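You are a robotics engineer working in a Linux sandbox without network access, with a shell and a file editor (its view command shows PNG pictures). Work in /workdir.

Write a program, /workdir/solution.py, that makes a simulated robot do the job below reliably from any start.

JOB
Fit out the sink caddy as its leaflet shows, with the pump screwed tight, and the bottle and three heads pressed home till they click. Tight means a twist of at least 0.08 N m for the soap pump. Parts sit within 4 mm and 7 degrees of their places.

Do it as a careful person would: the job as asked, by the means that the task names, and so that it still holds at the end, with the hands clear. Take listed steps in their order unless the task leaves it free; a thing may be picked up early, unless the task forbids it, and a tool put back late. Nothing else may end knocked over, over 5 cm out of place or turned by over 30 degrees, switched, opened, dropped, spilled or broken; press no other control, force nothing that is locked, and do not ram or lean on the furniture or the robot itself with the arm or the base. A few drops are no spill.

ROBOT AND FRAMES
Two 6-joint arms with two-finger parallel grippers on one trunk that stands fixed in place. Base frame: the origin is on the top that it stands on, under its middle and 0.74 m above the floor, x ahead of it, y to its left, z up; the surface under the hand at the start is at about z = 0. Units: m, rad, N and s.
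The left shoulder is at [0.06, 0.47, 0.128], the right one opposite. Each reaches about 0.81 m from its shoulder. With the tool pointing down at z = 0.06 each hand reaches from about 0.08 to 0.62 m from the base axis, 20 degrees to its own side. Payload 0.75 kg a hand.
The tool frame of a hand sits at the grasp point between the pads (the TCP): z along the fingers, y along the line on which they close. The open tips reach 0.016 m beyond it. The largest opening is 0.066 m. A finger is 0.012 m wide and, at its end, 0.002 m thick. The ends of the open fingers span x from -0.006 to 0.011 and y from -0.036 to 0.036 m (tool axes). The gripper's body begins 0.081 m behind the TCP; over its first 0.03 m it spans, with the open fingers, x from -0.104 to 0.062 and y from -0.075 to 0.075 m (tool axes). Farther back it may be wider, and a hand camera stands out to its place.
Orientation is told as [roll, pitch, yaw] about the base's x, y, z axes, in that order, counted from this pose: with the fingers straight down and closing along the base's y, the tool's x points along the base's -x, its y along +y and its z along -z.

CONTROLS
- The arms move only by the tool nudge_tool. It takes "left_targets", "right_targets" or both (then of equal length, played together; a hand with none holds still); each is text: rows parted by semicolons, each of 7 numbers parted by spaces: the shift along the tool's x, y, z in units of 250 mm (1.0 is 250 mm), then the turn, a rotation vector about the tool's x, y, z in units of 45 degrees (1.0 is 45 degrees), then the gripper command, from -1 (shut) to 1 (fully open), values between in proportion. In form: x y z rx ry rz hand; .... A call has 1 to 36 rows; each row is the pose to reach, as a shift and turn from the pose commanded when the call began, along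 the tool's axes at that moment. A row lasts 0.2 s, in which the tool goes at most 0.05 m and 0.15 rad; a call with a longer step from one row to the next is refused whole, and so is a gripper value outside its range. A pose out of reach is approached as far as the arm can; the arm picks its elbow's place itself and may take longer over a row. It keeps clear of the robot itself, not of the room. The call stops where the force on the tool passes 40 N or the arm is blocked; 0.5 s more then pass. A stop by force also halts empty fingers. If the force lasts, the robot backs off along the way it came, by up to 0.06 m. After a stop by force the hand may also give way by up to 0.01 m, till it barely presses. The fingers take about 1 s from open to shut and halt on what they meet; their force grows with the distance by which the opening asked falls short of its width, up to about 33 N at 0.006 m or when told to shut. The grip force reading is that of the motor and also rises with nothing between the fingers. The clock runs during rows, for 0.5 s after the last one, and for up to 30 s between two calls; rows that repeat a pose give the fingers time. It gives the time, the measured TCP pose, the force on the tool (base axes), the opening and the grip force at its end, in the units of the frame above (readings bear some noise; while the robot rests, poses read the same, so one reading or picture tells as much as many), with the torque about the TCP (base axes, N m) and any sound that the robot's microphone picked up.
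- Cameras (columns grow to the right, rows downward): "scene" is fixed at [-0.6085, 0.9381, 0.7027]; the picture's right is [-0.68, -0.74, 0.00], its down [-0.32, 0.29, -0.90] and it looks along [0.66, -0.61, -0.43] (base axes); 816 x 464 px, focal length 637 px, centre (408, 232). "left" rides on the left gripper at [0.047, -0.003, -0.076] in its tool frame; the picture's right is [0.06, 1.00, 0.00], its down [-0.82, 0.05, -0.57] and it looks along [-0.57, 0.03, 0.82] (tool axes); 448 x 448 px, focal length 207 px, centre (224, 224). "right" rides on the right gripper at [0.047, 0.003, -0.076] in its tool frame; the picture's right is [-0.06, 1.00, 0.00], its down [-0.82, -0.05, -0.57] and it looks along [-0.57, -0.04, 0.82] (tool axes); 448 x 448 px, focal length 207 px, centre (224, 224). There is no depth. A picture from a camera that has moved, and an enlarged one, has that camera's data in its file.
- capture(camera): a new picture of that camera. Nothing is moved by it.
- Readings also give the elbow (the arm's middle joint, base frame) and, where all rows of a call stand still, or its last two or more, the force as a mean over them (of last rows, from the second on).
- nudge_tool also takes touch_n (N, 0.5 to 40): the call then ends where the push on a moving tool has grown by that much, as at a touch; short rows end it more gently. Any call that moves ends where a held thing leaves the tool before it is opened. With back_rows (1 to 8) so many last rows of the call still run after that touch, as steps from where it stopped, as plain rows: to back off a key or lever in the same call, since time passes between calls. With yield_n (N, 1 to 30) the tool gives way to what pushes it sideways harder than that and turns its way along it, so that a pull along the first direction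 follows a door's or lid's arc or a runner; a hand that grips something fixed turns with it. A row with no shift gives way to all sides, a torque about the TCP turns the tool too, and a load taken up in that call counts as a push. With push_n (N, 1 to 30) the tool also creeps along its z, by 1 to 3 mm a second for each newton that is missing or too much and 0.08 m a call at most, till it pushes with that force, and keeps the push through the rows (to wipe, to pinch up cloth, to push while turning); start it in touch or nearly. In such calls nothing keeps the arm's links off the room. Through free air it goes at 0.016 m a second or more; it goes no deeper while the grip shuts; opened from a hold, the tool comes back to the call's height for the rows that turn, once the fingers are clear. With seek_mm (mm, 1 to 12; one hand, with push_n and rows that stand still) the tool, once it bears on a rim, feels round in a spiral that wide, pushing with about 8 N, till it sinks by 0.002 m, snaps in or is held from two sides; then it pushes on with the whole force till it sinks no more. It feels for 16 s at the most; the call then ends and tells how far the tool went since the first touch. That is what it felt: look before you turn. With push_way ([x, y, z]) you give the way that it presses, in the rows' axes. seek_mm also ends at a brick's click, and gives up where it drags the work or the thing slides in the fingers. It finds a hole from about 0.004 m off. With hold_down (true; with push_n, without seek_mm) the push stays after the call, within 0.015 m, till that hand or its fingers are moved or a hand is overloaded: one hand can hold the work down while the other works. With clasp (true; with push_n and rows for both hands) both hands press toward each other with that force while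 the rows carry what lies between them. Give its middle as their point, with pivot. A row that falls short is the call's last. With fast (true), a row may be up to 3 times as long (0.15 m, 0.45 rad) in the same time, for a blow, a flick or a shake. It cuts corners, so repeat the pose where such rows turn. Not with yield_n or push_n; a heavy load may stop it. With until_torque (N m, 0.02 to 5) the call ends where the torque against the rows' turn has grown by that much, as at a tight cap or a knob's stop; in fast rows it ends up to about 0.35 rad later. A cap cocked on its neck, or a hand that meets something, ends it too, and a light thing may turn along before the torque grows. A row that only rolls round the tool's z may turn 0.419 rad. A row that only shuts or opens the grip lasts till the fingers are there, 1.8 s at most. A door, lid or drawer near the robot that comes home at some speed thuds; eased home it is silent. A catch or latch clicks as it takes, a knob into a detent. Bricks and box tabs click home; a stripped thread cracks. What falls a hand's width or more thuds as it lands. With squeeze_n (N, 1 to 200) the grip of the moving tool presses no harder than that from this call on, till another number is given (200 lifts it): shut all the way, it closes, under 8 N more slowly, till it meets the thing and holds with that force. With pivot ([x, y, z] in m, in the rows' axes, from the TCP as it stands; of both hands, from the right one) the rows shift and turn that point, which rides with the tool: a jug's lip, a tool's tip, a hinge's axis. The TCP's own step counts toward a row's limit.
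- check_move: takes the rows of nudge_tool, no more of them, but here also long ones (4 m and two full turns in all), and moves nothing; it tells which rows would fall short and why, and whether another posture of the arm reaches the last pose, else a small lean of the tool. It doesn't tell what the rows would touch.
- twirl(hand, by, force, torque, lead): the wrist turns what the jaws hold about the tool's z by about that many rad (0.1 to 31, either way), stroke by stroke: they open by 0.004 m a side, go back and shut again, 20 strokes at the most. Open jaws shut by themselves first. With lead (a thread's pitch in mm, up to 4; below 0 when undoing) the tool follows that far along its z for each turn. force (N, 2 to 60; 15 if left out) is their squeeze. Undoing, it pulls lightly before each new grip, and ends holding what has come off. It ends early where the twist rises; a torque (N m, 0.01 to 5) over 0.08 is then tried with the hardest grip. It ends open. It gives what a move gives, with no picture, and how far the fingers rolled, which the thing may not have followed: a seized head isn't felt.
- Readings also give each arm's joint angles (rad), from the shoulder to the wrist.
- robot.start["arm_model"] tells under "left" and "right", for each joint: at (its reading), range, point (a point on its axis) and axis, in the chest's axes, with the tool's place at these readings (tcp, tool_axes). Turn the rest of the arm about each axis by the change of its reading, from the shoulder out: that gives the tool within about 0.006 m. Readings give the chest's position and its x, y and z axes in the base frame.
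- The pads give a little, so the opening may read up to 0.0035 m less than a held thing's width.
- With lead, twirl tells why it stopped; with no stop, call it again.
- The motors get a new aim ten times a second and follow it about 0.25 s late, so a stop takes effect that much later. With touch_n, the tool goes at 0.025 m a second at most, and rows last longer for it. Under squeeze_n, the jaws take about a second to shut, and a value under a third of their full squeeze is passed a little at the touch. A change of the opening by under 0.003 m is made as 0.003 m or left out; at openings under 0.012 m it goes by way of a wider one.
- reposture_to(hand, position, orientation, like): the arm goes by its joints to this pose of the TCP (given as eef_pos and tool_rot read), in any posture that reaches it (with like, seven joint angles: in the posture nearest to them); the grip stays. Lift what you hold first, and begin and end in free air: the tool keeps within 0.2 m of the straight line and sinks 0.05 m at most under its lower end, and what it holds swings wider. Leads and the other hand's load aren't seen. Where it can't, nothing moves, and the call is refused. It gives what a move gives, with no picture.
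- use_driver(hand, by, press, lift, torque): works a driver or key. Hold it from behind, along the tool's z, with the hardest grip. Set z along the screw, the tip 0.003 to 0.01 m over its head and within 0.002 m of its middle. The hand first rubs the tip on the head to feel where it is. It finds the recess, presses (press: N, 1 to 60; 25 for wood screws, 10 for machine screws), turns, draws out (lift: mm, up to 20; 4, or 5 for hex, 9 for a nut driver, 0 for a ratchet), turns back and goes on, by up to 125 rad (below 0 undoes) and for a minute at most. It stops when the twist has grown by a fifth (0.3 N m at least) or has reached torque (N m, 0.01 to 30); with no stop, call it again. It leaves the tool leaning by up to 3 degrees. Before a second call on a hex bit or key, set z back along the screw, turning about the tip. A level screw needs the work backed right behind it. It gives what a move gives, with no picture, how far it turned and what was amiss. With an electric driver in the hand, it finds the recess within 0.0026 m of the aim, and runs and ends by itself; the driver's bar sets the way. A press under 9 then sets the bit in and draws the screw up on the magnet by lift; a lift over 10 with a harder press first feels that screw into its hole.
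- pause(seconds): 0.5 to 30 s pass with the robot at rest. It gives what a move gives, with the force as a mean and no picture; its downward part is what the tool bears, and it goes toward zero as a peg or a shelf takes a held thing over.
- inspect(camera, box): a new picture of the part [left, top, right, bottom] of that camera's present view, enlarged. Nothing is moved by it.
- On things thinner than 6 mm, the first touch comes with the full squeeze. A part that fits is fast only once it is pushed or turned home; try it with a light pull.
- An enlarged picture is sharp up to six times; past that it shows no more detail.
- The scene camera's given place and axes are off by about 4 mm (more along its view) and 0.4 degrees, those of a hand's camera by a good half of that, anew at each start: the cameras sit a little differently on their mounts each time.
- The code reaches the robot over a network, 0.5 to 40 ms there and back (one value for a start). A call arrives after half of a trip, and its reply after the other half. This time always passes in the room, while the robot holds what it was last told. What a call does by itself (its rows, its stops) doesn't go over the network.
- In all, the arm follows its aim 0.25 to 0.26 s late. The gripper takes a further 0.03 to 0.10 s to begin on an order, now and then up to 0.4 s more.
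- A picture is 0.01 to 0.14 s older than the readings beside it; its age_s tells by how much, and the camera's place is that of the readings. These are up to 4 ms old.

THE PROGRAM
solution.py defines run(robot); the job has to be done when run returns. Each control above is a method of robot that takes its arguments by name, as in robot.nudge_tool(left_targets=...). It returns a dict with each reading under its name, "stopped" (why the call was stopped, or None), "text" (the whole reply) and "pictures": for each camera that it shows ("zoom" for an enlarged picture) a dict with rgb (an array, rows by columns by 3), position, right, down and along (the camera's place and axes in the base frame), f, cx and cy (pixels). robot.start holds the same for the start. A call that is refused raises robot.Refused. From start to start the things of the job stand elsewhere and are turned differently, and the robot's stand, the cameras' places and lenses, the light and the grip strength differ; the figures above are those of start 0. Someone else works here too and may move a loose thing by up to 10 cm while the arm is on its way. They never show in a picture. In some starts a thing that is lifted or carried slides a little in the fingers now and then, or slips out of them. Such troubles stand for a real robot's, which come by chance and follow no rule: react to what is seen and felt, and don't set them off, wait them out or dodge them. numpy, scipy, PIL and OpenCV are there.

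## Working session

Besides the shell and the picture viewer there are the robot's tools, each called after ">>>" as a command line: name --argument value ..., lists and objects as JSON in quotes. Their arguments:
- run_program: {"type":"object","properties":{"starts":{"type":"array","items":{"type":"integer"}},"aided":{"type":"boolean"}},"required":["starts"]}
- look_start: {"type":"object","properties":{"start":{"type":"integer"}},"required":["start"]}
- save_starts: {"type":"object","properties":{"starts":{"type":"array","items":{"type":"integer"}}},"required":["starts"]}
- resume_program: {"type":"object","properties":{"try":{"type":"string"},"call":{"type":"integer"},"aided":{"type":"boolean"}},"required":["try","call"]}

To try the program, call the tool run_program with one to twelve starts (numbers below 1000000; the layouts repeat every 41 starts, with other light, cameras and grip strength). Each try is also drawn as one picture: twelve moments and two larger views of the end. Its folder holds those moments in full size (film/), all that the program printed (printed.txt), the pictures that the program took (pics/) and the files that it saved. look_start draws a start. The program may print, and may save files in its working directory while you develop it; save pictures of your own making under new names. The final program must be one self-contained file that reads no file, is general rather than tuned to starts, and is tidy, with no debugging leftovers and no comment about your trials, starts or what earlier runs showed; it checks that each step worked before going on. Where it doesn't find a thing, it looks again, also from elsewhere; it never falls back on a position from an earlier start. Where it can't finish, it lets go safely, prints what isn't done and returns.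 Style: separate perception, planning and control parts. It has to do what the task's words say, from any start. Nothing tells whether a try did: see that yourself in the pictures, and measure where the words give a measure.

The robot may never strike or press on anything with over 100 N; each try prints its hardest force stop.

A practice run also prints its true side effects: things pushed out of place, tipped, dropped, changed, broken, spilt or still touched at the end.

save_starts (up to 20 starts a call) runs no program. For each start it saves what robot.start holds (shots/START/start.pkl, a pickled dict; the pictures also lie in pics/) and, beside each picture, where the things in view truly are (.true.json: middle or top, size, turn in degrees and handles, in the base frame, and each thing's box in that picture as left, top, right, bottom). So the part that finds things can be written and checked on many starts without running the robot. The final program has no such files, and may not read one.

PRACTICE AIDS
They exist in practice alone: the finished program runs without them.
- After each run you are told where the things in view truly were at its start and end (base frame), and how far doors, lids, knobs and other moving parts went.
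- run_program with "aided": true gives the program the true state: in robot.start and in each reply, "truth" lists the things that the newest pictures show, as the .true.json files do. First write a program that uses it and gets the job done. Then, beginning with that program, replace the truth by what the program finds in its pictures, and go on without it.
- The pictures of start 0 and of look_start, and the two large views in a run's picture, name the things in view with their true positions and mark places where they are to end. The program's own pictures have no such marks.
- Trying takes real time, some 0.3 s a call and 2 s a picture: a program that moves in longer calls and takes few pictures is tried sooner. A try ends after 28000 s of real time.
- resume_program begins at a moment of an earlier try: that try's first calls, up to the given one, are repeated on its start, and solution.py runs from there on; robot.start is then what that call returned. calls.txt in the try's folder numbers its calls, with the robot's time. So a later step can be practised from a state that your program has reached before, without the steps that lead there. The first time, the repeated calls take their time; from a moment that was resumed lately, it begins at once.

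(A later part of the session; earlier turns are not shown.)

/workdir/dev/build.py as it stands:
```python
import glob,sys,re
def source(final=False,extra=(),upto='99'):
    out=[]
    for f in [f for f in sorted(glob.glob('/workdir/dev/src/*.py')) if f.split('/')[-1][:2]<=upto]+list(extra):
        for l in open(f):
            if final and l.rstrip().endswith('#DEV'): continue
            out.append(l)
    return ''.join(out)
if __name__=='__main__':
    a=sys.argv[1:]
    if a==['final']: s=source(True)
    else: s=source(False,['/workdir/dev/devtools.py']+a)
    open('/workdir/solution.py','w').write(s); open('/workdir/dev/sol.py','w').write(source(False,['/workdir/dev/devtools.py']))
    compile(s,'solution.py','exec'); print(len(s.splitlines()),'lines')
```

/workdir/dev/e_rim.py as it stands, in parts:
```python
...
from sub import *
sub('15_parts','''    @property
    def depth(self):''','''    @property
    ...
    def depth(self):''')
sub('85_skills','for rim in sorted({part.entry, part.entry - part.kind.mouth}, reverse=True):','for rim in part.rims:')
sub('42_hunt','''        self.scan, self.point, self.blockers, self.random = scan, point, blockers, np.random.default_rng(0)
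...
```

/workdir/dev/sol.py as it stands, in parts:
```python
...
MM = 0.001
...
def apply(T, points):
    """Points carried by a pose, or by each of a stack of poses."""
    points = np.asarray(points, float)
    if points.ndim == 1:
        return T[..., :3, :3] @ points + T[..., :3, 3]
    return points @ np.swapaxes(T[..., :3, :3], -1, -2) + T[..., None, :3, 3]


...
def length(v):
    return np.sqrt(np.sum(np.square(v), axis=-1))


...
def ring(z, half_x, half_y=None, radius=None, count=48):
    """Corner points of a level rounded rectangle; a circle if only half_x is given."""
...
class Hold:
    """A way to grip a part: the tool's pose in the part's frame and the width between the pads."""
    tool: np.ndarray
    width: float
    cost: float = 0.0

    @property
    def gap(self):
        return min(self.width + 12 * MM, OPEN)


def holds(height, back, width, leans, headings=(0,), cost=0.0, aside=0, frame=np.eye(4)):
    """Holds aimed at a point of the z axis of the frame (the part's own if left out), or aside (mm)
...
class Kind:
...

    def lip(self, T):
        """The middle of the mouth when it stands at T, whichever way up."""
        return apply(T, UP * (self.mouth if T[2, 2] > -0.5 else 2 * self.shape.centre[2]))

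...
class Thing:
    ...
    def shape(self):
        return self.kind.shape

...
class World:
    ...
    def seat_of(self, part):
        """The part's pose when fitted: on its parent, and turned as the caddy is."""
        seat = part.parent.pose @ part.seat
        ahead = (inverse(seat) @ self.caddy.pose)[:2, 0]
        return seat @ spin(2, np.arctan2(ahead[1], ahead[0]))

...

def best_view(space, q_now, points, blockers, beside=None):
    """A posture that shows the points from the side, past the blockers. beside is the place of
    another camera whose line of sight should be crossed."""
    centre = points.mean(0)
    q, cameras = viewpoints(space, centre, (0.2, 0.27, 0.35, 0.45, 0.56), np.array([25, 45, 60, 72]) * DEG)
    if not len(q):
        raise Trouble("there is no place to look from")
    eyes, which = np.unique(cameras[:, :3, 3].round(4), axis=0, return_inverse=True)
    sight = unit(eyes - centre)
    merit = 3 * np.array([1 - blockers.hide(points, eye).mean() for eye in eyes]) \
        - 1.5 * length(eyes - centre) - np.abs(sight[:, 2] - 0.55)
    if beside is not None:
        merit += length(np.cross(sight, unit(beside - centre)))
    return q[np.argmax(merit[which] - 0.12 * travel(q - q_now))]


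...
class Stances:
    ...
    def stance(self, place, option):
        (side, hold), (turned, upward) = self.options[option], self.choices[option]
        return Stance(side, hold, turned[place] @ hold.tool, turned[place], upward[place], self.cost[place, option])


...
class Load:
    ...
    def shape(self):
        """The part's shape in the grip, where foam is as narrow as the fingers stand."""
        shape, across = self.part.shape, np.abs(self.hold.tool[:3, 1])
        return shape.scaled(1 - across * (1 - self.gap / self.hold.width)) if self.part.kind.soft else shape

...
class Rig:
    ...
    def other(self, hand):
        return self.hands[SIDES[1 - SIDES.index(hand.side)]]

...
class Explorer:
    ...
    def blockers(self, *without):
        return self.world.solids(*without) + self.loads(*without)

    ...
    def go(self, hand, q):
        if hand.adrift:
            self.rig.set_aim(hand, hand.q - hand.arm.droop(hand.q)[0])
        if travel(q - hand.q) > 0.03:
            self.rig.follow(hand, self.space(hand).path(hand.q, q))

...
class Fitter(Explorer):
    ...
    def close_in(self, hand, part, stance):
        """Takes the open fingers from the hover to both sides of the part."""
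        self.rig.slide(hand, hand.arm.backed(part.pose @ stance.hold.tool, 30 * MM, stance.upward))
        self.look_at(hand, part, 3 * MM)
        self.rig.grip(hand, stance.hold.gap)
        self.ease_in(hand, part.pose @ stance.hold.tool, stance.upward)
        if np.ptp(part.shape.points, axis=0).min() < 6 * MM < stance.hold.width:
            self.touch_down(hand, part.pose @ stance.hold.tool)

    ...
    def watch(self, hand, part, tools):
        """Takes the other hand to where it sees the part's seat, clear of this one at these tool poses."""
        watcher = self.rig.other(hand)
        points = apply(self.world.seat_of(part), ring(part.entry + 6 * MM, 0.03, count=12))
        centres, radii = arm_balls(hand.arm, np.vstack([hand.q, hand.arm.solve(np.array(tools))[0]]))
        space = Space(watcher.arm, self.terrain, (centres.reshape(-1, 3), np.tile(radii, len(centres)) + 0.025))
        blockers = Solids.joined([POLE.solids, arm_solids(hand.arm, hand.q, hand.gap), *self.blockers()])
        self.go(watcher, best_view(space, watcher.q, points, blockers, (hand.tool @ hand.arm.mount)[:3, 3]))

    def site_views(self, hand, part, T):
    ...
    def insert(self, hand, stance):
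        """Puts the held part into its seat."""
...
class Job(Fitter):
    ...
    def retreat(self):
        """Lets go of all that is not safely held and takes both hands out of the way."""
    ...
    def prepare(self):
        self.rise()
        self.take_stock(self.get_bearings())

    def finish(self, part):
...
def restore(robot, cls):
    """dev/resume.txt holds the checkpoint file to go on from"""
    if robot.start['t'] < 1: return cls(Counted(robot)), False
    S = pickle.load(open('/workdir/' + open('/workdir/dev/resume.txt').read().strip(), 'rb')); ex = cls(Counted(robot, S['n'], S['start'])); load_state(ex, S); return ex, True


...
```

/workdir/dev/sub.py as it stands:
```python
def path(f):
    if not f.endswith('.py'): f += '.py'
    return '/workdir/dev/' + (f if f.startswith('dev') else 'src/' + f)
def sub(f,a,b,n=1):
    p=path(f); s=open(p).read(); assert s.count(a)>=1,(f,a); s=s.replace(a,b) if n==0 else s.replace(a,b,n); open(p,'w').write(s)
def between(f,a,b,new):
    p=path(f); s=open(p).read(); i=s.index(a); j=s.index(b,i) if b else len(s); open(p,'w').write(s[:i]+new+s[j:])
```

View /workdir/dev/m.png

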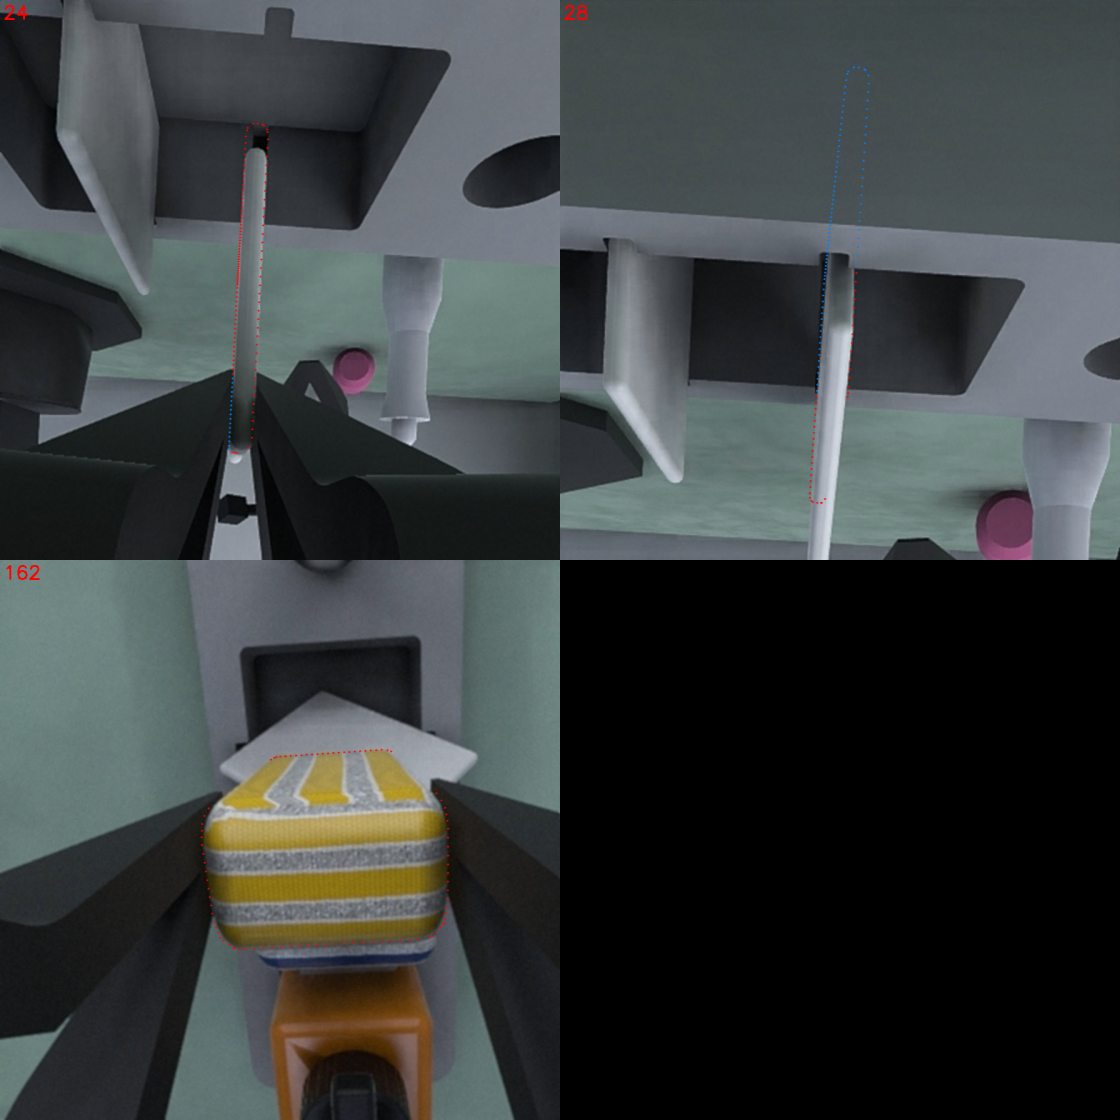

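```bash
cd /workdir; awk '/CHECKPOINT bottle/{p=1} p' runs/078_start235/log.txt | grep -v "confirm [a-z ]* 0.[6-9]\|confirm [a-z ]* 1.0\|check_move" | cut -c1-150 | head -50; cat dev/src/55_regrasp.py
```

```text
CHECKPOINT bottle 213 t 324.2 cpu 30
   route bottle seat 0.73
   pick left lean 48 up 0.0 cost 0.23 [113.31 157.33  28.81]
  [25] bottle sup 1.00 seen 380 moved [-1.4 -0.7  0. ] mm [-0.   0.   0.1] deg
  [26] bottle sup 1.00 seen 380 moved [0.2 0.3 0. ] mm [-0.   0.  -0.1] deg
   eased in [ 0.3  -0.19 -0.1 ] [ 0.7 -0.5  1. ]
   grasp gap 0.0534
  [27] bottle in the hand sup 0.99 seen 344 moved [0.1 0.1 0.8] mm [-0.1  0.5  0.1] deg
CHECKPOINT picked 226 t 346.4 cpu 35
   route bottle seat 0.51
   seat left lean 42 up 0.0 cost 0.51 [317.51  57.74  73.23]
   call 227 nudge_tool stopped in row 11 (left hand): the held thing left the tool; the commanded pose is now the measured one {'stopped in row 11 (le
TROUBLE 227 stopped in row 11 (left hand): the held thing left the tool; the commanded pose is now the measured one 
   confirm bottle 0.32 1.0 -0.36
   seek bottle None
   confirm leaflet 0.55 7.01 0.87
   confirm bottle 0.25 2.77 -0.67
      hunt bottle [213.29 203.84  37.49] [0.75 2.06 1.01 0.73]
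   seek bottle [213.29 203.84  37.49]
CHECKPOINT bottle 358 t 484.9 cpu 56
TROUBLE 358 no way was found to bring the bottle to its place 
   confirm leaflet 0.56 2.8 0.85
   confirm blue pad 0.56 0.72 0.52
CHECKPOINT bottle 422 t 571.3 cpu 63
TROUBLE 422 no way was found to bring the bottle to its place 
   confirm leaflet 0.43 4.19 0.84
   confirm blue pad 0.59 0.61 0.54
      candidate leaflet [[572.32 -28.74 132.5 ]] -94 0.89 0.62 1.0
   seek leaflet [572.32 -28.74 132.5 ]
CHECKPOINT bottle 486 t 636.6 cpu 71
TROUBLE 486 no way was found to bring the bottle to its place 
CHECKPOINT bottle 548 t 701.3 cpu 79
TROUBLE 548 no way was found to bring the bottle to its place 
CHECKPOINT bottle 612 t 766.0 cpu 86
TROUBLE 612 no way was found to bring the bottle to its place 
CHECKPOINT end 622 t 783.5 cpu 92
END 623 783.5 cpu 92


# ======================================================================================
# Planning: which hand takes a part how, and where it changes its grip on the way
# ======================================================================================

REGRASP_COST = 1.2


@dataclass
class Stance:
    """A hand's pose at a part that rests at `place`; upward tells the way in and out (see Kinematics.backed)."""
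    side: str
    hold: Hold
    tool: np.ndarray
    place: np.ndarray
    upward: float
    cost: float


class Stances:
    """The best stance for each of some places and each of some (side, hold) options."""

    def __init__(self, spaces, options, places, symmetries, lift, lean_cost, slant=0.55):
        self.options, self.places = options, np.array(places)
        self.cost = np.full((len(places), len(options)), np.inf)
        self.choices = {}
        for k, (side, hold) in enumerate(options):
            turned = self.places[:, None] @ symmetries
            costs, upward = rate_stances(spaces[side], hold, turned @ hold.tool, lift, lean_cost, slant)
            best = np.arange(len(places)), costs.argmin(1)
            self.cost[:, k] = costs[best] + hold.cost
            self.choices[k] = turned[best], upward[best]

    def stance(self, place, option):
        (side, hold), (turned, upward) = self.options[option], self.choices[option]
        return Stance(side, hold, turned[place] @ hold.tool, turned[place], upward[place], self.cost[place, option])


def rate_stances(space, hold, tools, lift, lean_cost, slant):
    """The cost of each tool pose (infinite where it won't do) and the best way in to it. slant is
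    how much the closing line may rise."""
    size, tools = tools.shape[:-2], tools.reshape(-1, 4, 4)
    cost, upward = np.full(len(tools), np.inf), np.zeros(len(tools))
    space = space.with_gap(hold.gap)
    left = np.flatnonzero((tools[:, 2, 2] < -0.3) & (np.abs(tools[:, 2, 1]) < slant))
    q, room = space.arm.solve(tools[left])
    above = raised(tools[left], lift)
    good = np.minimum(room, space.arm.solve(space.arm.within_reach(above, above[:, :3, 3], 3 * DEG))[1]) > 0.03
    room = np.minimum(room, space.arm.solve(above)[1])
    good[good] = space.allows(q[good], 1.5 * MM)
    left, q, room = left[good], q[good], room[good]
    plain = lean_cost * np.arccos(np.minimum(-tools[left, 2, 2], 1)) ** 2 + 2 * np.maximum(0.25 - room, 0) \
        + 0.5 * ~space.allows(q, 3.5 * MM) + 0.2 * ~space.allows(q, 8 * MM) \
        + 0.06 * q[:, 3] ** 2 + 0.15 * np.maximum(q[:, 1], 0) ** 2 + 2 * np.abs(tools[left, 2, 1]) \
        + 1.2 * np.maximum(0.75 - q[:, 2] + space.arm.crook, 0)
    for way in (0.0, 0.5, 1.0):
        good = np.isinf(cost[left])
        for distance, margin in ((HOVER, 5 * MM), (45 * MM, 2 * MM), (20 * MM, 1.5 * MM)):
            there, room = space.arm.solve(space.arm.backed(tools[left[good]], distance, way))
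            good[good] = (room > 0.02) & (np.abs(there - q[good]).max(1) < 1.0) & space.allows(there, margin)
        cost[left[good]], upward[left[good]] = plain[good] + 0.4 * way, way
    return cost.reshape(size), upward.reshape(size)


def open_spots(terrain):
    """Spots of open table, the roomiest and most central first."""
    spots = np.array([(x, y, 0) for x in np.arange(0.1, 0.52, 0.035) for y in np.arange(-0.42, 0.43, 0.035)])
    room = sum(terrain.height(spots, margin) < 3 * MM for margin in (44 * MM, 60 * MM, 80 * MM))
    chosen = []
    for k in np.argsort(np.abs(spots[:, 1]) + np.abs(spots[:, 0] - 0.25) - room):
        if room[k] and all(length(spots[k] - other) > 0.09 for other in chosen):
            chosen.append(spots[k])
    return chosen


def free_places(terrain, kind):
    """Poses in which a part may be set down on open table, and what each costs."""
    places, costs, chosen = [], [], open_spots(terrain)
    for rest, cost in [(rest, 0.0) for rest in kind.rests[:kind.stable]] + [(rest, 1.0) for rest in kind.spills]:
        rest = shift(*-apply(rest, kind.shape.centre)[:2]) @ rest
        yaws = np.arange(0, 360 / kind.repeats(rest), 30) * DEG
        places += [shift(*spot) @ spin(2, yaw) @ rest for spot in chosen[:16] for yaw in yaws]
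        costs += [cost] * (len(places) - len(costs))
    places = np.array(places).reshape(-1, 4, 4)
    free = terrain.clears(raised(places, 20 * MM), skin_of(kind.shape, 14 * MM), 15 * MM)
    return places[free], np.array(costs)[free]


def crowding(first, second):
    """What it costs that the hands come close in two holds on the same part; infinite if they might touch."""
    palm = PALM.solids.placed(first.tool)
    fingers = Solids.joined([FINGER.solids.placed(T) for T in finger_poses(first.tool, first.gap)])
    points = apply(second.tool, np.vstack([hand_points(round(second.gap, 3), 6 * MM), skin_of(PALM, 14 * MM)]))
    gap = palm.distance(points).min()
    return 60 * max(55 * MM - gap, 0) if gap > 20 * MM and fingers.distance(points).min() > 4 * MM else np.inf


class Route:
    """Plans a part's way to its seat. spaces: the room for each arm without the part itself."""

    def __init__(self, spaces, part, seat, shunned):
        self.spaces, self.part, self.kind, self.shunned = spaces, part, part.kind, shunned
        self.options = [(side, hold) for side in SIDES for hold in self.kind.holds]
        self.seat = seat

    @cached_property
    def finishes(self):
        return self.at_seat(self.options)

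    def at_seat(self, options):
        return Stances(self.spaces, options, [self.seat], self.kind.symmetries, self.part.entry - 2 * MM, 0.8)

    def penalty(self, purpose, options):
        return np.array([self.shunned.get((purpose, side, hold), 0.0) for side, hold in options])

    def whim(self, purpose, count):
        """Random costs for some places, so that a step that has failed is tried elsewhere."""
        weight = self.penalty(purpose, self.options).sum()
        return np.random.default_rng(int(10 * weight)).uniform(0, 2 * weight, (count, 1))

    @cached_property
    def starts(self):
        return Stances(self.spaces, self.options, [self.part.pose], self.kind.symmetries, self.part.depth, 0.25)

    def blocked(self):
        return not np.isfinite(self.starts.cost).any()

    def from_rest(self):
        """The stance in which to pick the part up where it is now."""
        costs = self.starts.cost[0] + self.penalty("pick", self.options)
        return self.starts.stance(0, self.onward(self.options, costs, self.finishes)[0])

    def aside(self, options, costs):
        """Which of the options is best for setting the part down on open table, and the stance there."""
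        usable = np.flatnonzero(np.isfinite(costs))
        cost, index, _, stance = self.by_table([options[k] for k in usable], costs[usable])
        if not np.isfinite(cost):
            raise Trouble(f"there is no room for the {self.part.name}")
        return usable[index], stance()

    def from_hand(self, side, hold):
        """Where to take the part that is held thus: ("seat", stance), ("table", stance) or
        ("hand", (giver's stance, taker's stance))."""
        options = [(side, hold)]
        return self.onward(options, np.zeros(1), self.at_seat(options))[1:]

    def for_turning(self):
        """A stance from straight above from which the hand can turn the seated part all round."""
        hold = min(self.kind.holds, key=lambda hold: hold.tool[2, 2])
        hold = Hold(shift(z=3 * MM) @ hold.tool, hold.width)
        place = shift(*self.part.pose[:2, 3], self.seat[2, 3] + 5 * MM)
        stances = Stances(self.spaces, [(side, hold) for side in SIDES], [place], self.kind.symmetries, 0.0, 0.0)
        costs = stances.cost[0] + self.penalty("turn", stances.options)
        for k, side in enumerate(SIDES):
            space = self.spaces[side].with_gap(OPEN)
            costs[k] += 5 * np.mean(~space.allows(space.arm.solve(place @ self.kind.symmetries @ hold.tool)[0], 2 * MM))
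        LOG("   turning", costs)  #DEV
        if not np.isfinite(costs.min()):
            raise Trouble(f"no hand can reach the {self.part.name} from above")
        return stances.stance(0, np.argmin(costs))

    def roll_span(self, side, q):
        """Between which rolls of the wrist, on either side of the present one, the hand is free."""
        rolls = np.linspace(-2.8, 2.8, 57)
        free = self.spaces[side].with_gap(OPEN).allows(np.c_[np.tile(q[:5], (len(rolls), 1)), rolls], 2 * MM)
        blocked = rolls[~free]
        low, high = blocked[blocked < q[5]].max(initial=-2.9) + 0.1, blocked[blocked >= q[5]].min(initial=2.9) - 0.1
        if high - low < 0.5:
            raise Trouble(f"there is no room to turn the {self.part.name}")
        return low, high

    def in_place(self, purpose, holds):
        """The best stance, with one of these holds, at the part that stands in its parent, or None."""
        options = [(side, hold) for side in SIDES for hold in holds]
        stances = Stances(self.spaces, options, [self.part.pose], self.kind.symmetries, 0.0, 0.8)
        costs = stances.cost[0] + self.penalty(purpose, options)
        return stances.stance(0, np.argmin(costs)) if np.isfinite(costs.min()) else None

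    def onward(self, options, costs, finishes):
        """The best of the options that have these costs so far, and its next destination."""
        direct = costs + finishes.cost[0] + self.penalty("seat", options)
        first = int(np.argmin(direct))
        plans = [(direct[first], first, "seat", lambda: finishes.stance(0, first))]
        usable = np.flatnonzero(np.isfinite(costs))
        if len(usable) and direct[first] > costs.min() + REGRASP_COST + self.finishes.cost.min():
            change = self.by_table if self.kind.stable else self.by_hand
            cost, index, purpose, stance = change([options[k] for k in usable], costs[usable])
            plans.append((cost, usable[index], purpose, stance))
        cost, index, purpose, stance = min(plans, key=lambda plan: plan[0])
        if not np.isfinite(cost):
            raise Trouble(f"no way was found to bring the {self.part.name} to its place")
        LOG("   route", self.part.name, purpose, round(cost, 2))  #DEV
        return index, purpose, stance()

    def remaining(self):
        return self.finishes.cost[0] + self.penalty("seat", self.options)

    @cached_property
    def places(self):
        return free_places(self.spaces["left"].terrain, self.kind)

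    def on_table(self, options):
        places, costs = self.places
        stances = Stances(self.spaces, options, places, self.kind.symmetries, 8 * MM, 0.25)
        stances.cost += costs[:, None] / 2
        return stances

    def by_table(self, options, costs):
        if not len(self.places[0]):
            return np.inf, 0, "table", None
        first = self.on_table(options)
        penalties = self.penalty("table", options) + self.whim("table", len(first.cost))
        so_far = costs + first.cost + penalties + REGRASP_COST
        last = np.flatnonzero(np.isfinite(self.remaining()))
        ahead = (self.on_table([self.options[k] for k in last]).cost + self.remaining()[last]).min(1, initial=np.inf)
        if (so_far + ahead[:, None]).min() > costs.min() + 2 * REGRASP_COST + 2.0:
            steps = self.on_table(self.options).cost
            for _ in range(3):
                in_hand = (steps + ahead[:, None]).min(0) + REGRASP_COST
                ahead = np.minimum(ahead, (steps + in_hand).min(1))
        place, index = np.unravel_index(np.argmin(so_far + ahead[:, None]), so_far.shape)
        return so_far[place, index] + ahead[place], index, "table", lambda: first.stance(place, index)

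    def by_hand(self, options, costs):
        """The best handover. A plate that is held by its edges is tilted for it; where the taker
        can't finish, it may pass the plate back."""
        by_edges = options[0][1].width > 10 * MM
        places = np.array([shift(x, y, z) @ spin(2, yaw * DEG) @ spin(1, tilt * DEG) @ spin(0, lean * DEG)
                           for x, y, z in ((0.26, 0, 0.17), (0.2, 0, 0.21), (0.32, 0, 0.22))
                           for yaw in range(0, 360, 30) for lean in (-25, 0, 25)
                           for tilt in ((-45, 45) if by_edges else (0,))])
        unturned, remaining = np.eye(4)[None], self.remaining()
        if by_edges:
            remaining = np.minimum(remaining, remaining.min() + 3 * REGRASP_COST)
        takers = [(side, Hold(S @ hold.tool, hold.width), cost) for (side, hold), cost in zip(self.options, remaining)
                  for S in self.kind.symmetries if np.isfinite(cost) and hold.width < 10 * MM]
        giving = Stances(self.spaces, options, places, unturned, 0.0, 0.2, 0.85)
        taking = Stances(self.spaces, [taker[:2] for taker in takers], places, unturned, 0.0, 0.2, 0.85)
        giving.cost += self.whim("hand", len(places))
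        taking.cost += [taker[2] for taker in takers]
        total = (costs + giving.cost)[:, :, None] + taking.cost[:, None] + REGRASP_COST
        for (i, (side, hold)), (j, (other, taken, _)) in itertools.product(enumerate(options), enumerate(takers)):
            if np.isfinite(total[:, i, j]).any():
                total[:, i, j] += np.inf if side == other else crowding(hold, taken)
        for flat in np.argsort(total, axis=None)[:200]:
            place, i, j = np.unravel_index(flat, total.shape)
            pair = giving.stance(place, i), taking.stance(place, j)
            if np.isfinite(total[place, i, j]) and self.can_meet(*pair):
                return total[place, i, j], i, "hand", lambda: pair
        return np.inf, 0, "hand", None

    def can_meet(self, giving, taking):
        """Whether the taker can come straight at the giver from a distance, with the arms well apart."""
        giver, taker = self.spaces[giving.side].arm, self.spaces[taking.side].arm
        q, room = taker.solve(np.array([taking.tool, taker.backed(taking.tool, 2 * HOVER, 0)]))
        near, far = ball_gaps(arm_balls(giver, giver.solve(giving.tool)[0]), arm_balls(taker, q))
        return not giving.upward + taking.upward and room.min() > 0.02 \
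            and self.spaces[taking.side].allows(q, 20 * MM).all() \
            and min(near[:8].min(), near[:, :8].min(), far.min()) > 0.03
```

View /workdir/runs/078_start235/film.png

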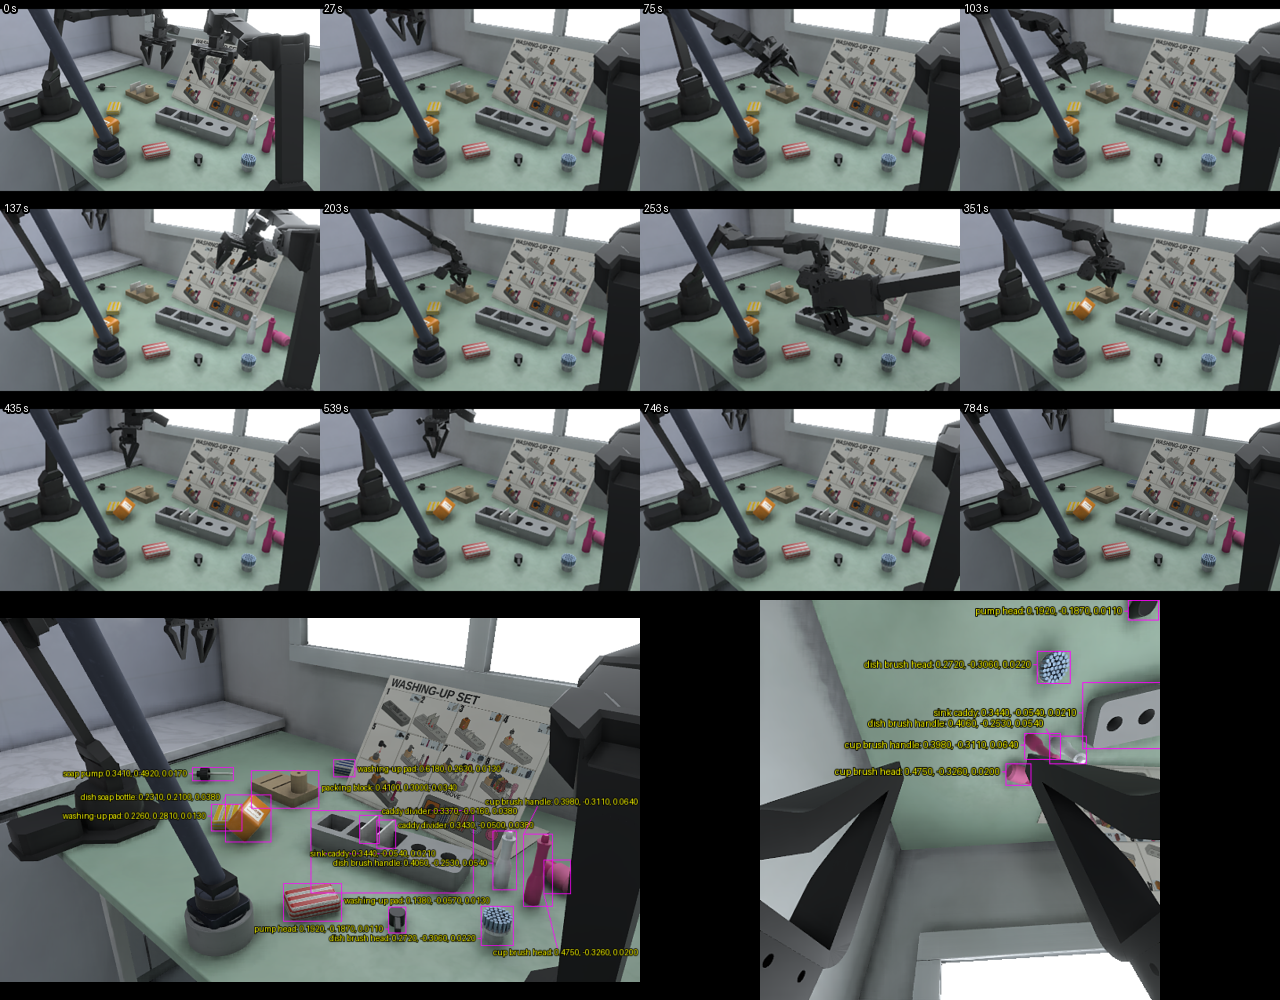

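```bash
cd /workdir; cat dev/x8.py dev/x7.py; sed -n 1,182p dev/src/50_space.py
```

```text
# ---- dev: only calibrate ----
def run(robot):
    cv2.setNumThreads(1); job, _ = restore(robot, Job); job.prepare(); checkpoint(job, 'prepared')


# ---- dev: drop each part once while it is carried ----
class Dropper(Job):
    def __init__(s, robot):
        super().__init__(robot); s.dropped = set(); s.rng = np.random.default_rng(int(os.getcwd().split('start')[-1]) + int(os.getcwd().split('/')[-1][:3])); s.armed = False
        send = s.rig.send

        def sending(hand, aims, **options):
            if s.armed and hand.load and len(aims) > 8:
                s.armed = False; send(hand, aims[:s.rng.integers(5, min(len(aims), 14))]); LOG('DROP', hand.load.part.name, hand.tool[:3, 3] * 1e3)
                s.rig.grip(hand, min(hand.gap + 8 * MM, OPEN)); s.rig.grip(hand, 0)
                raise Trouble('dropped on purpose')
            return send(hand, aims, **options)
        s.rig.send = sending

    def pick(s, part, stance):
        super().pick(part, stance)
        if part not in s.dropped:
            s.dropped.add(part); s.armed = s.rng.random() < (1 if 'head' in part.name or 'first' in part.name else 0.45)

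    def finish(s, part):
        try:
            if part.parent.fitted or part.parent is s.world.caddy: super().finish(part)
        except Trouble as t:
            print('FAILED', t); LOG('FAILED', t); s.rig.robot.capture(camera='scene'); pickle.dump(s.rig.robot.truths, open('truths.pkl', 'wb')); s.retreat(); s.empty_hands()
            s.world.parts.remove(part)
            for q in [q for q in s.world.parts if q.parent is part or q.parent.parent is part]: s.world.parts.remove(q)


Job = Dropper


# ======================================================================================
# Planning: free space, paths and viewpoints
# ======================================================================================

PARKED = np.array([0.0, -0.35, 1.6, 0.0, 1.85, 0.0])
JOINT_COST = np.array([1.2, 1.2, 1.0, 0.6, 0.6, 0.5])
HAND_BALLS = np.array([[0, 0, -5, 42], [0, 0, -45, 62], [0, 50, -82, 38], [0, -50, -82, 38],
                       [40, 0, -83, 30], [-60, 0, -118, 42], [-98, 0, -118, 40], [-8, 0, -120, 45],
                       [-8, 0, -165, 45], [0, 0, -200, 45]]) * MM


@lru_cache(None)
def skin_of(shape, spacing):
    return shape.skin(spacing)[0]


@lru_cache(None)
def hand_points(gap, spacing):
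    finger = skin_of(FINGER, spacing)
    return np.vstack([apply(T, finger) for T in finger_poses(np.eye(4), gap)])


def arm_balls(arm, q):
    """Centres and radii of balls around the upper arm (4), the forearm (4) and the hand."""
    upper, fore, _, tool = arm.links(q)
    along = np.outer([0.0, 0.09, 0.18, 0.27], UP)
    centres = np.concatenate([apply(upper, along), apply(fore, along), apply(tool, HAND_BALLS[:, :3])], -2)
    return centres, np.r_[[0.07] * 4, [0.055] * 4, HAND_BALLS[:, 3]]


def ball_gaps(first, second):
    (a, a_radii), (b, b_radii) = first, second
    return length(a[..., :, None, :] - b[..., None, :, :]) - a_radii[:, None] - b_radii


class Terrain:
    """A height map of the table with everything on it. Without edges the table is unexplored."""
    CELL, CORNER, SIZE = 2 * MM, np.array([-0.4, -0.9]), np.array([650, 900])

    def __init__(self, placed, edges):
        _, far, right, left = edges or SMALLEST_TABLE
        x, y = np.meshgrid(*(self.CORNER[i] + self.CELL * np.arange(self.SIZE[i]) for i in (0, 1)),
                           indexing="ij", sparse=True)
        self.heights = np.where((x > far) | (y < right - 0.025), 0.9, 0.22 * (y > left + 0.02)).astype(np.float32)
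        if edges is None:
            self.heights = np.maximum(self.heights, np.clip(2 * (x - 0.33), 0.14, 0.28)).astype(np.float32)
        for shape, T in placed:
            for cloud, planes in zip(shape.clouds, shape.solids.placed(T, MM).pieces()):
                self.draw(apply(T, cloud), planes)
        self.grown = {}

    def cells(self, points):
        return np.clip(((points[..., :2] - self.CORNER) / self.CELL + 0.5).astype(int), 0, self.SIZE - 1)

    def draw(self, cloud, planes):
        low, high = self.cells(cloud.min(0) - 2 * MM), self.cells(cloud.max(0) + 2 * MM) + 1
        x, y = (self.CORNER[i] + self.CELL * np.arange(low[i], high[i]) for i in (0, 1))
        top = np.full((len(x), len(y)), np.inf)
        bottom = -top
        for a, b, c, d in planes:
            level = -(a * x[:, None] + b * y + d) / (c if abs(c) > 1e-6 else 1e-6)
            if c > -1e-6:
                top = np.minimum(top, level)
            else:
                bottom = np.maximum(bottom, level)
        patch = self.heights[low[0]:high[0], low[1]:high[1]]
        patch[...] = np.maximum(patch, np.where(top > bottom, top - MM, 0))

    def height(self, points, margin):
        """The greatest height within margin of each point."""
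        size = 2 * int(margin / self.CELL + 0.25) + 1
        if size not in self.grown:
            self.grown[size] = cv2.dilate(self.heights, cv2.getStructuringElement(cv2.MORPH_ELLIPSE, (size, size)))
        cells = self.cells(points)
        return self.grown[size][cells[..., 0], cells[..., 1]]

    def clears(self, poses, points, margin):
        """For each of the poses, whether the points that it carries keep the margin."""
        free = np.ones(len(poses), bool)
        for some in np.array_split(np.arange(len(poses)), len(poses) * len(points) // 100000 + 1):
            placed = apply(poses[some], points)
            free[some] = np.all(placed[..., 2] > self.height(placed, margin) + margin, axis=-1)
        return free


class Space:
    """The room in which one arm may move, with its fingers this far apart and perhaps a load
    (its shape and its pose in the tool frame). other holds the balls around the other arm."""

    def __init__(self, arm, terrain, other=None, gap=OPEN, load=None):
        self.arm, self.terrain, self.other, self.gap, self.load = arm, terrain, other, round(gap, 3), load

    def with_gap(self, gap):
        return Space(self.arm, self.terrain, self.other, gap, self.load)

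    def spares_robot(self, q, margin):
        centres, radii = arm_balls(self.arm, q)
        free = ball_gaps((centres[:, :4], radii[:4]), (centres[:, 8:], radii[8:])).min((1, 2)) > 0.01
        from_foot = np.min(length(centres[:, 8:] - apply(self.arm.base, -0.12 * UP)) - radii[8:], 1)
        free &= from_foot > min(16 * margin, 0.14)
        if self.other is not None:
            free &= ball_gaps((centres, radii), self.other).min((1, 2)) > 0.02
        return free

    def fits_arm(self, q, margin):
        upper, fore = self.arm.links(q)[:2]
        return self.terrain.clears(fore, skin_of(FOREARM, 30 * MM), max(margin, 14 * MM)) \
            & self.terrain.clears(upper, UPPER_ARM.points[4:], 6 * MM)

    def fits_hand(self, q, margin):
        spacing, tool = 6 * MM if margin < 6 * MM else 14 * MM, self.arm.tool(q)
        free = self.terrain.clears(tool, hand_points(self.gap, spacing), margin)
        free[free] = self.terrain.clears(tool[free], skin_of(PALM, 14 * MM), max(margin, 6 * MM))
        if self.load:
            free[free] = self.terrain.clears(tool[free], apply(self.load[1], skin_of(self.load[0], spacing)), margin)
        return free

    def allows(self, q, margin):
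        free = self.spares_robot(q, margin)
        for check in (self.fits_hand, self.fits_arm):
            free[free] = check(q[free], margin)
        return free

    def escape(self, start):
        """A short way from a cramped posture to a free one, on which nothing gets worse."""
        for shoulder, elbow in ((-1, 0), (-0.5, -0.5), (0, -1), (0.4, -1), (1, -1.6)):
            way = start + 0.02 * np.arange(20)[:, None] * [0, shoulder, elbow, 0, 0, 0]
            free = np.array([check(way, 4 * MM) for check in (self.spares_robot, self.fits_hand, self.fits_arm)])
            end = np.argmax(free.all(0))
            if free[:, end].all() and free[free[:, 0], :end].all() and (free[2, 0] or shoulder >= 0):
                return way[:end + 1]
        raise Trouble("the arm is hemmed in")

    def passable(self, waypoints, margin):
        """Whether the way is free; the margin may be narrower close to its two ends."""
        q = densely(waypoints, 0.025)
        tips = self.arm.tool(q)[:, :3, 3]
        near = np.minimum(*(np.maximum(length(tips - tips[i]), 0.3 * length(q - q[i])) for i in (0, -1))) < 0.04
        return all(self.allows(some, keep).all() for some, keep in (
            (q[~near][::5], margin), (q[~near], margin), (q[near], min(margin, 4 * MM))))

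    def exits(self, q):
        """Postures to go by on leaving or reaching q: lifted by the shoulder, or straight up."""
        tools = np.array([raised(self.arm.tool(q), height) for height in (0.04, 0.09)])
        above, room = self.arm.solve(self.arm.within_reach(tools, tools[:, :3, 3], 0.3))
        above = above[(room > 0) & (travel(above - q) < 1)]
        return [*(lifted(q, by) for by in (0.0, 0.08, 0.18, 0.32, 0.5)), *above]

    def path(self, start, goal):
        """Waypoints from start to goal: straight if possible, else lifted, else by a detour."""
        *escape, start = self.escape(start)
        firsts, lasts = self.exits(start), self.exits(goal)
        ways = [[start, first, last, goal] for first in firsts for last in lasts]
        chance = np.random.default_rng(0)
        for _ in range(150):
            middle = start + (goal - start) * chance.uniform(0, 1, 6)
            middle[1:3] += (PARKED[1:3] - middle[1:3]) * chance.uniform(0.2, 1.1)
            ways.append([start, chance.choice(firsts[1:]), middle, chance.choice(lasts[1:]), goal])
        ways.sort(key=lambda way: travel(np.diff(way, axis=0)).sum())
        for margin, way in itertools.product((16 * MM, 9 * MM, 5 * MM), ways):
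            if self.passable(way, margin):
                return densely([*escape, *way], 0.02)
        raise Trouble("there is no free way for the arm")


def lifted(q, by):
    return q - by * np.array([0, 1, 0, 0, 0, 0])


def travel(change):
    return length(change * JOINT_COST)


def densely(waypoints, step):
    waypoints = np.array(waypoints)
    along = np.r_[0, np.cumsum(travel(np.diff(waypoints, axis=0)) + 1e-9)]
    at = np.union1d(np.linspace(0, along[-1], int(along[-1] / step) + 2), along)
    return np.stack([np.interp(at, along, column) for column in waypoints.T], -1)
```

```bash
cd /workdir && python3 - <<'E'
import sys; sys.path.insert(0,'dev')
from sub import *
sub('50_space','''def best_view(space, q_now, points, blockers, beside=None):
    """A posture that shows the points from the side, past the blockers. beside is the place of
    another camera whose line of sight should be crossed."""''','''def best_view(space, q_now, points, blockers, beside=None, face=np.zeros(3)):
    """A posture that shows the points from the side, past the blockers. beside is the place of
    another camera whose line of sight should be crossed, face the normal of a plate that should
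    not be seen edge-on."""''')
sub('50_space','''        - 1.5 * length(eyes - centre) - np.abs(sight[:, 2] - 0.55)
''','''        - 1.5 * length(eyes - centre) - np.abs(sight[:, 2] - 0.55) + 5 * np.minimum(np.abs(sight @ face), 0.6)
''')
sub('85_skills','''        watcher = self.rig.other(hand)
        points = apply(self.world.seat_of(part), ring(part.entry + 6 * MM, 0.03, count=12))
''','''        watcher, seat = self.rig.other(hand), self.world.seat_of(part)
        points = apply(seat, ring(part.entry + 6 * MM, 0.03, count=12))
''')
sub('85_skills','''        self.go(watcher, best_view(space, watcher.q, points, blockers, (hand.tool @ hand.arm.mount)[:3, 3]))
''','''        beside, face = (hand.tool @ hand.arm.mount)[:3, 3], part.kind.flat * seat[:3, 0]
        self.go(watcher, best_view(space, watcher.q, points, blockers, beside, face))
''')
sub('85_skills','''        if np.ptp(part.shape.points, axis=0).min() < 6 * MM < stance.hold.width:''','''        if part.kind.flat and stance.hold.width > 6 * MM:''')
sub('15_parts','''    def lip(self, T):''','''    @property
    def flat(self):
        """Whether it is a thin plate, with its faces across its x."""
        return np.ptp(self.shape.points[:, 0]) < 6 * MM

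    def lip(self, T):''')
E
cat > dev/x14.py <<'E'


# ---- dev: only the dividers ----
def run(robot):
    cv2.setNumThreads(1); job, _ = restore(robot, Job); job.prepare()
    try:
        for part in job.world.parts[:2]: job.finish(part)
    except Trouble as t: print('FAILED', t)
    job.retreat()
E
python3 dev/build.py dev/x14.py
```

```text
3226 lines
```

>>> run_program --starts '[232,273,241,242]' --aided true

```text
start 232: the program ran to its end; ended at 466 s after 311 calls; force stops 0; side effects: none; picture: runs/079_start232/film.png
truly, at the start (base frame, m): sink caddy middle [0.259, -0.225, 0.021], turned 0.0 degrees; caddy divider middle [0.398, 0.214, 0.032], turned -114.0 degrees; caddy divider middle [0.38, 0.173, 0.032], turned -114.0 degrees; washing-up pad middle [0.355, 0.335, 0.013], turned 28.0 degrees; washing-up pad middle [0.251, 0.347, 0.013], turned -19.0 degrees; washing-up pad middle [0.538, 0.185, 0.013], turned 70.0 degrees; dish brush handle middle [0.329, -0.314, 0.054], turned -79.0 degrees; cup brush handle middle [0.533, -0.375, 0.064], turned -67.0 degrees; dish soap bottle middle [0.173, 0.062, 0.027], turned 107.0 degrees; pump head middle [0.462, -0.153, 0.011], turned 97.0 degrees; dish brush head middle [0.261, -0.016, 0.022], turned 163.0 degrees; cup brush head middle [0.37, -0.558, 0.02], turned -78.0 degrees; packing block middle [0.38, 0.173, 0.034], turned -114.0 degrees
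truly, at the end (base frame, m): sink caddy middle [0.259, -0.225, 0.021], turned 0.0 degrees; caddy divider middle [0.254, -0.225, 0.038], turned 180.0 degrees; caddy divider middle [0.219, -0.226, 0.038], turned 0.0 degrees; washing-up pad middle [0.355, 0.335, 0.013], turned 28.0 degrees; washing-up pad middle [0.251, 0.347, 0.013], turned -19.0 degrees; washing-up pad middle [0.538, 0.185, 0.013], turned 70.0 degrees; dish brush handle middle [0.329, -0.314, 0.054], turned -79.0 degrees; cup brush handle middle [0.533, -0.375, 0.064], turned -67.0 degrees; dish soap bottle middle [0.173, 0.062, 0.027], turned 107.0 degrees; soap pump middle [0.397, 0.08, 0.017], turned -22.0 degrees; pump head middle [0.462, -0.153, 0.011], turned 97.0 degrees; dish brush head middle [0.261, -0.016, 0.022], turned 163.0 degrees; cup brush head middle [0.37, -0.558, 0.02], turned -78.0 degrees; packing block middle [0.376, 0.166, 0.034], turned -112.0 degrees

start 273: the program ran to its end; ended at 918 s after 658 calls; force stops 0; side effects: none; picture: runs/079_start273/film.png
truly, at the start (base frame, m): sink caddy middle [0.259, -0.225, 0.021], turned 0.0 degrees; caddy divider middle [0.399, 0.213, 0.032], turned -114.0 degrees; caddy divider middle [0.38, 0.172, 0.032], turned -114.0 degrees; washing-up pad middle [0.355, 0.335, 0.013], turned 28.0 degrees; washing-up pad middle [0.251, 0.347, 0.013], turned -19.0 degrees; washing-up pad middle [0.538, 0.185, 0.013], turned 70.0 degrees; dish brush handle middle [0.329, -0.314, 0.054], turned -79.0 degrees; cup brush handle middle [0.533, -0.375, 0.064], turned -67.0 degrees; dish soap bottle middle [0.173, 0.062, 0.027], turned 107.0 degrees; soap pump middle [0.4, 0.088, 0.017], turned 59.0 degrees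; pump head middle [0.462, -0.153, 0.011], turned 97.0 degrees; dish brush head middle [0.261, -0.016, 0.022], turned 163.0 degrees; cup brush head middle [0.37, -0.558, 0.02], turned -78.0 degrees; packing block middle [0.38, 0.172, 0.034], turned -114.0 degrees; caddy leaflet middle [0.609, -0.127, 0.133], turned -90.0 degrees
truly, at the end (base frame, m): sink caddy middle [0.258, -0.218, 0.021], turned -3.0 degrees; caddy divider middle [0.254, -0.217, 0.038], turned 177.0 degrees; caddy divider middle [0.219, -0.216, 0.038], turned -3.0 degrees; washing-up pad middle [0.251, 0.347, 0.013], turned -19.0 degrees; washing-up pad middle [0.538, 0.185, 0.013], turned 70.0 degrees; dish brush handle middle [0.329, -0.314, 0.054], turned -79.0 degrees; cup brush handle middle [0.533, -0.375, 0.064], turned -67.0 degrees; dish soap bottle middle [0.173, 0.064, 0.027], turned 107.0 degrees; soap pump middle [0.4, 0.088, 0.017], turned 59.0 degrees; pump head middle [0.462, -0.153, 0.011], turned 97.0 degrees; dish brush head middle [0.261, -0.016, 0.022], turned 163.0 degrees; cup brush head middle [0.37, -0.558, 0.02], turned -78.0 degrees; packing block middle [0.379, 0.172, 0.034], turned -114.0 degrees
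Trying again: the first divider does not go in.
Trying again: the first divider does not go in.
Trying again: a pose is out of the arm's reach.
Trying again: a pose is out of the arm's reach.
Trying again: a pose is out of the arm's reach.

start 241: the program ran to its end; ended at 415 s after 258 calls; force stops 0; side effects: none; picture: runs/079_start241/film.png
truly, at the start (base frame, m): sink caddy middle [0.305, -0.132, 0.021], turned 92.0 degrees; caddy divider middle [0.37, 0.156, 0.032], turned -91.0 degrees; caddy divider middle [0.369, 0.111, 0.032], turned -91.0 degrees; washing-up pad middle [0.178, 0.054, 0.013], turned 163.0 degrees; washing-up pad middle [0.439, -0.05, 0.013], turned -122.0 degrees; washing-up pad middle [0.128, -0.071, 0.013], turned 72.0 degrees; dish brush handle middle [0.408, -0.363, 0.054], turned -79.0 degrees; dish soap bottle middle [0.416, -0.18, 0.027], turned -95.0 degrees; soap pump middle [0.314, 0.344, 0.017], turned -168.0 degrees; pump head middle [0.17, -0.187, 0.011], turned 9.0 degrees; dish brush head middle [0.234, -0.374, 0.022], turned -61.0 degrees; cup brush head middle [0.13, -0.277, 0.02], turned -50.0 degrees; packing block middle [0.369, 0.111, 0.034], turned -91.0 degrees; caddy leaflet middle [0.603, -0.087, 0.133], turned -91.0 degrees
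truly, at the end (base frame, m): sink caddy middle [0.305, -0.132, 0.021], turned 92.0 degrees; caddy divider middle [0.305, -0.136, 0.038], turned 92.0 degrees; caddy divider middle [0.306, -0.171, 0.038], turned 92.0 degrees; washing-up pad middle [0.178, 0.054, 0.013], turned 163.0 degrees; washing-up pad middle [0.439, -0.05, 0.013], turned -122.0 degrees; washing-up pad middle [0.128, -0.071, 0.013], turned 72.0 degrees; dish brush handle middle [0.408, -0.363, 0.054], turned -79.0 degrees; cup brush handle middle [0.405, -0.413, 0.064], turned -108.0 degrees; dish soap bottle middle [0.416, -0.18, 0.027], turned -95.0 degrees; soap pump middle [0.314, 0.344, 0.017], turned -168.0 degrees; pump head middle [0.17, -0.187, 0.011], turned 9.0 degrees; dish brush head middle [0.234, -0.374, 0.022], turned -61.0 degrees; cup brush head middle [0.13, -0.277, 0.02], turned -50.0 degrees

start 242: the program ran to its end; ended at 344 s after 219 calls; force stops 0; side effects: none; picture: runs/079_start242/film.png
truly, at the start (base frame, m): sink caddy middle [0.29, 0.05, 0.021], turned -90.0 degrees; caddy divider middle [0.42, 0.422, 0.032], turned -79.0 degrees; caddy divider middle [0.429, 0.378, 0.032], turned -79.0 degrees; washing-up pad middle [0.241, 0.503, 0.013], turned 50.0 degrees; washing-up pad middle [0.221, 0.367, 0.013], turned 109.0 degrees; washing-up pad middle [0.286, 0.273, 0.013], turned 109.0 degrees; dish brush handle middle [0.293, -0.158, 0.054], turned -57.0 degrees; cup brush handle middle [0.233, -0.22, 0.064], turned -80.0 degrees; dish soap bottle middle [0.405, 0.041, 0.027], turned -131.0 degrees; soap pump middle [0.11, 0.245, 0.017], turned 114.0 degrees; pump head middle [0.196, 0.026, 0.011], turned -112.0 degrees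; dish brush head middle [0.096, -0.33, 0.022], turned -10.0 degrees; cup brush head middle [0.156, -0.063, 0.02], turned 112.0 degrees; caddy leaflet middle [0.552, 0.025, 0.133], turned -94.0 degrees; packing block middle [0.429, 0.378, 0.034], turned -79.0 degrees
truly, at the end (base frame, m): sink caddy middle [0.29, 0.05, 0.021], turned -90.0 degrees; caddy divider middle [0.29, 0.055, 0.038], turned -90.0 degrees; caddy divider middle [0.289, 0.09, 0.038], turned -90.0 degrees; washing-up pad middle [0.241, 0.503, 0.013], turned 50.0 degrees; washing-up pad middle [0.221, 0.367, 0.013], turned 109.0 degrees; washing-up pad middle [0.286, 0.273, 0.013], turned 109.0 degrees; dish brush handle middle [0.293, -0.158, 0.054], turned -57.0 degrees; cup brush handle middle [0.233, -0.22, 0.064], turned -80.0 degrees; dish soap bottle middle [0.405, 0.041, 0.027], turned -131.0 degrees; soap pump middle [0.11, 0.245, 0.017], turned 114.0 degrees; pump head middle [0.196, 0.026, 0.011], turned -112.0 degrees; dish brush head middle [0.096, -0.33, 0.022], turned -10.0 degrees; cup brush head middle [0.156, -0.063, 0.02], turned 112.0 degrees; packing block middle [0.429, 0.377, 0.034], turned -79.0 degrees
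```

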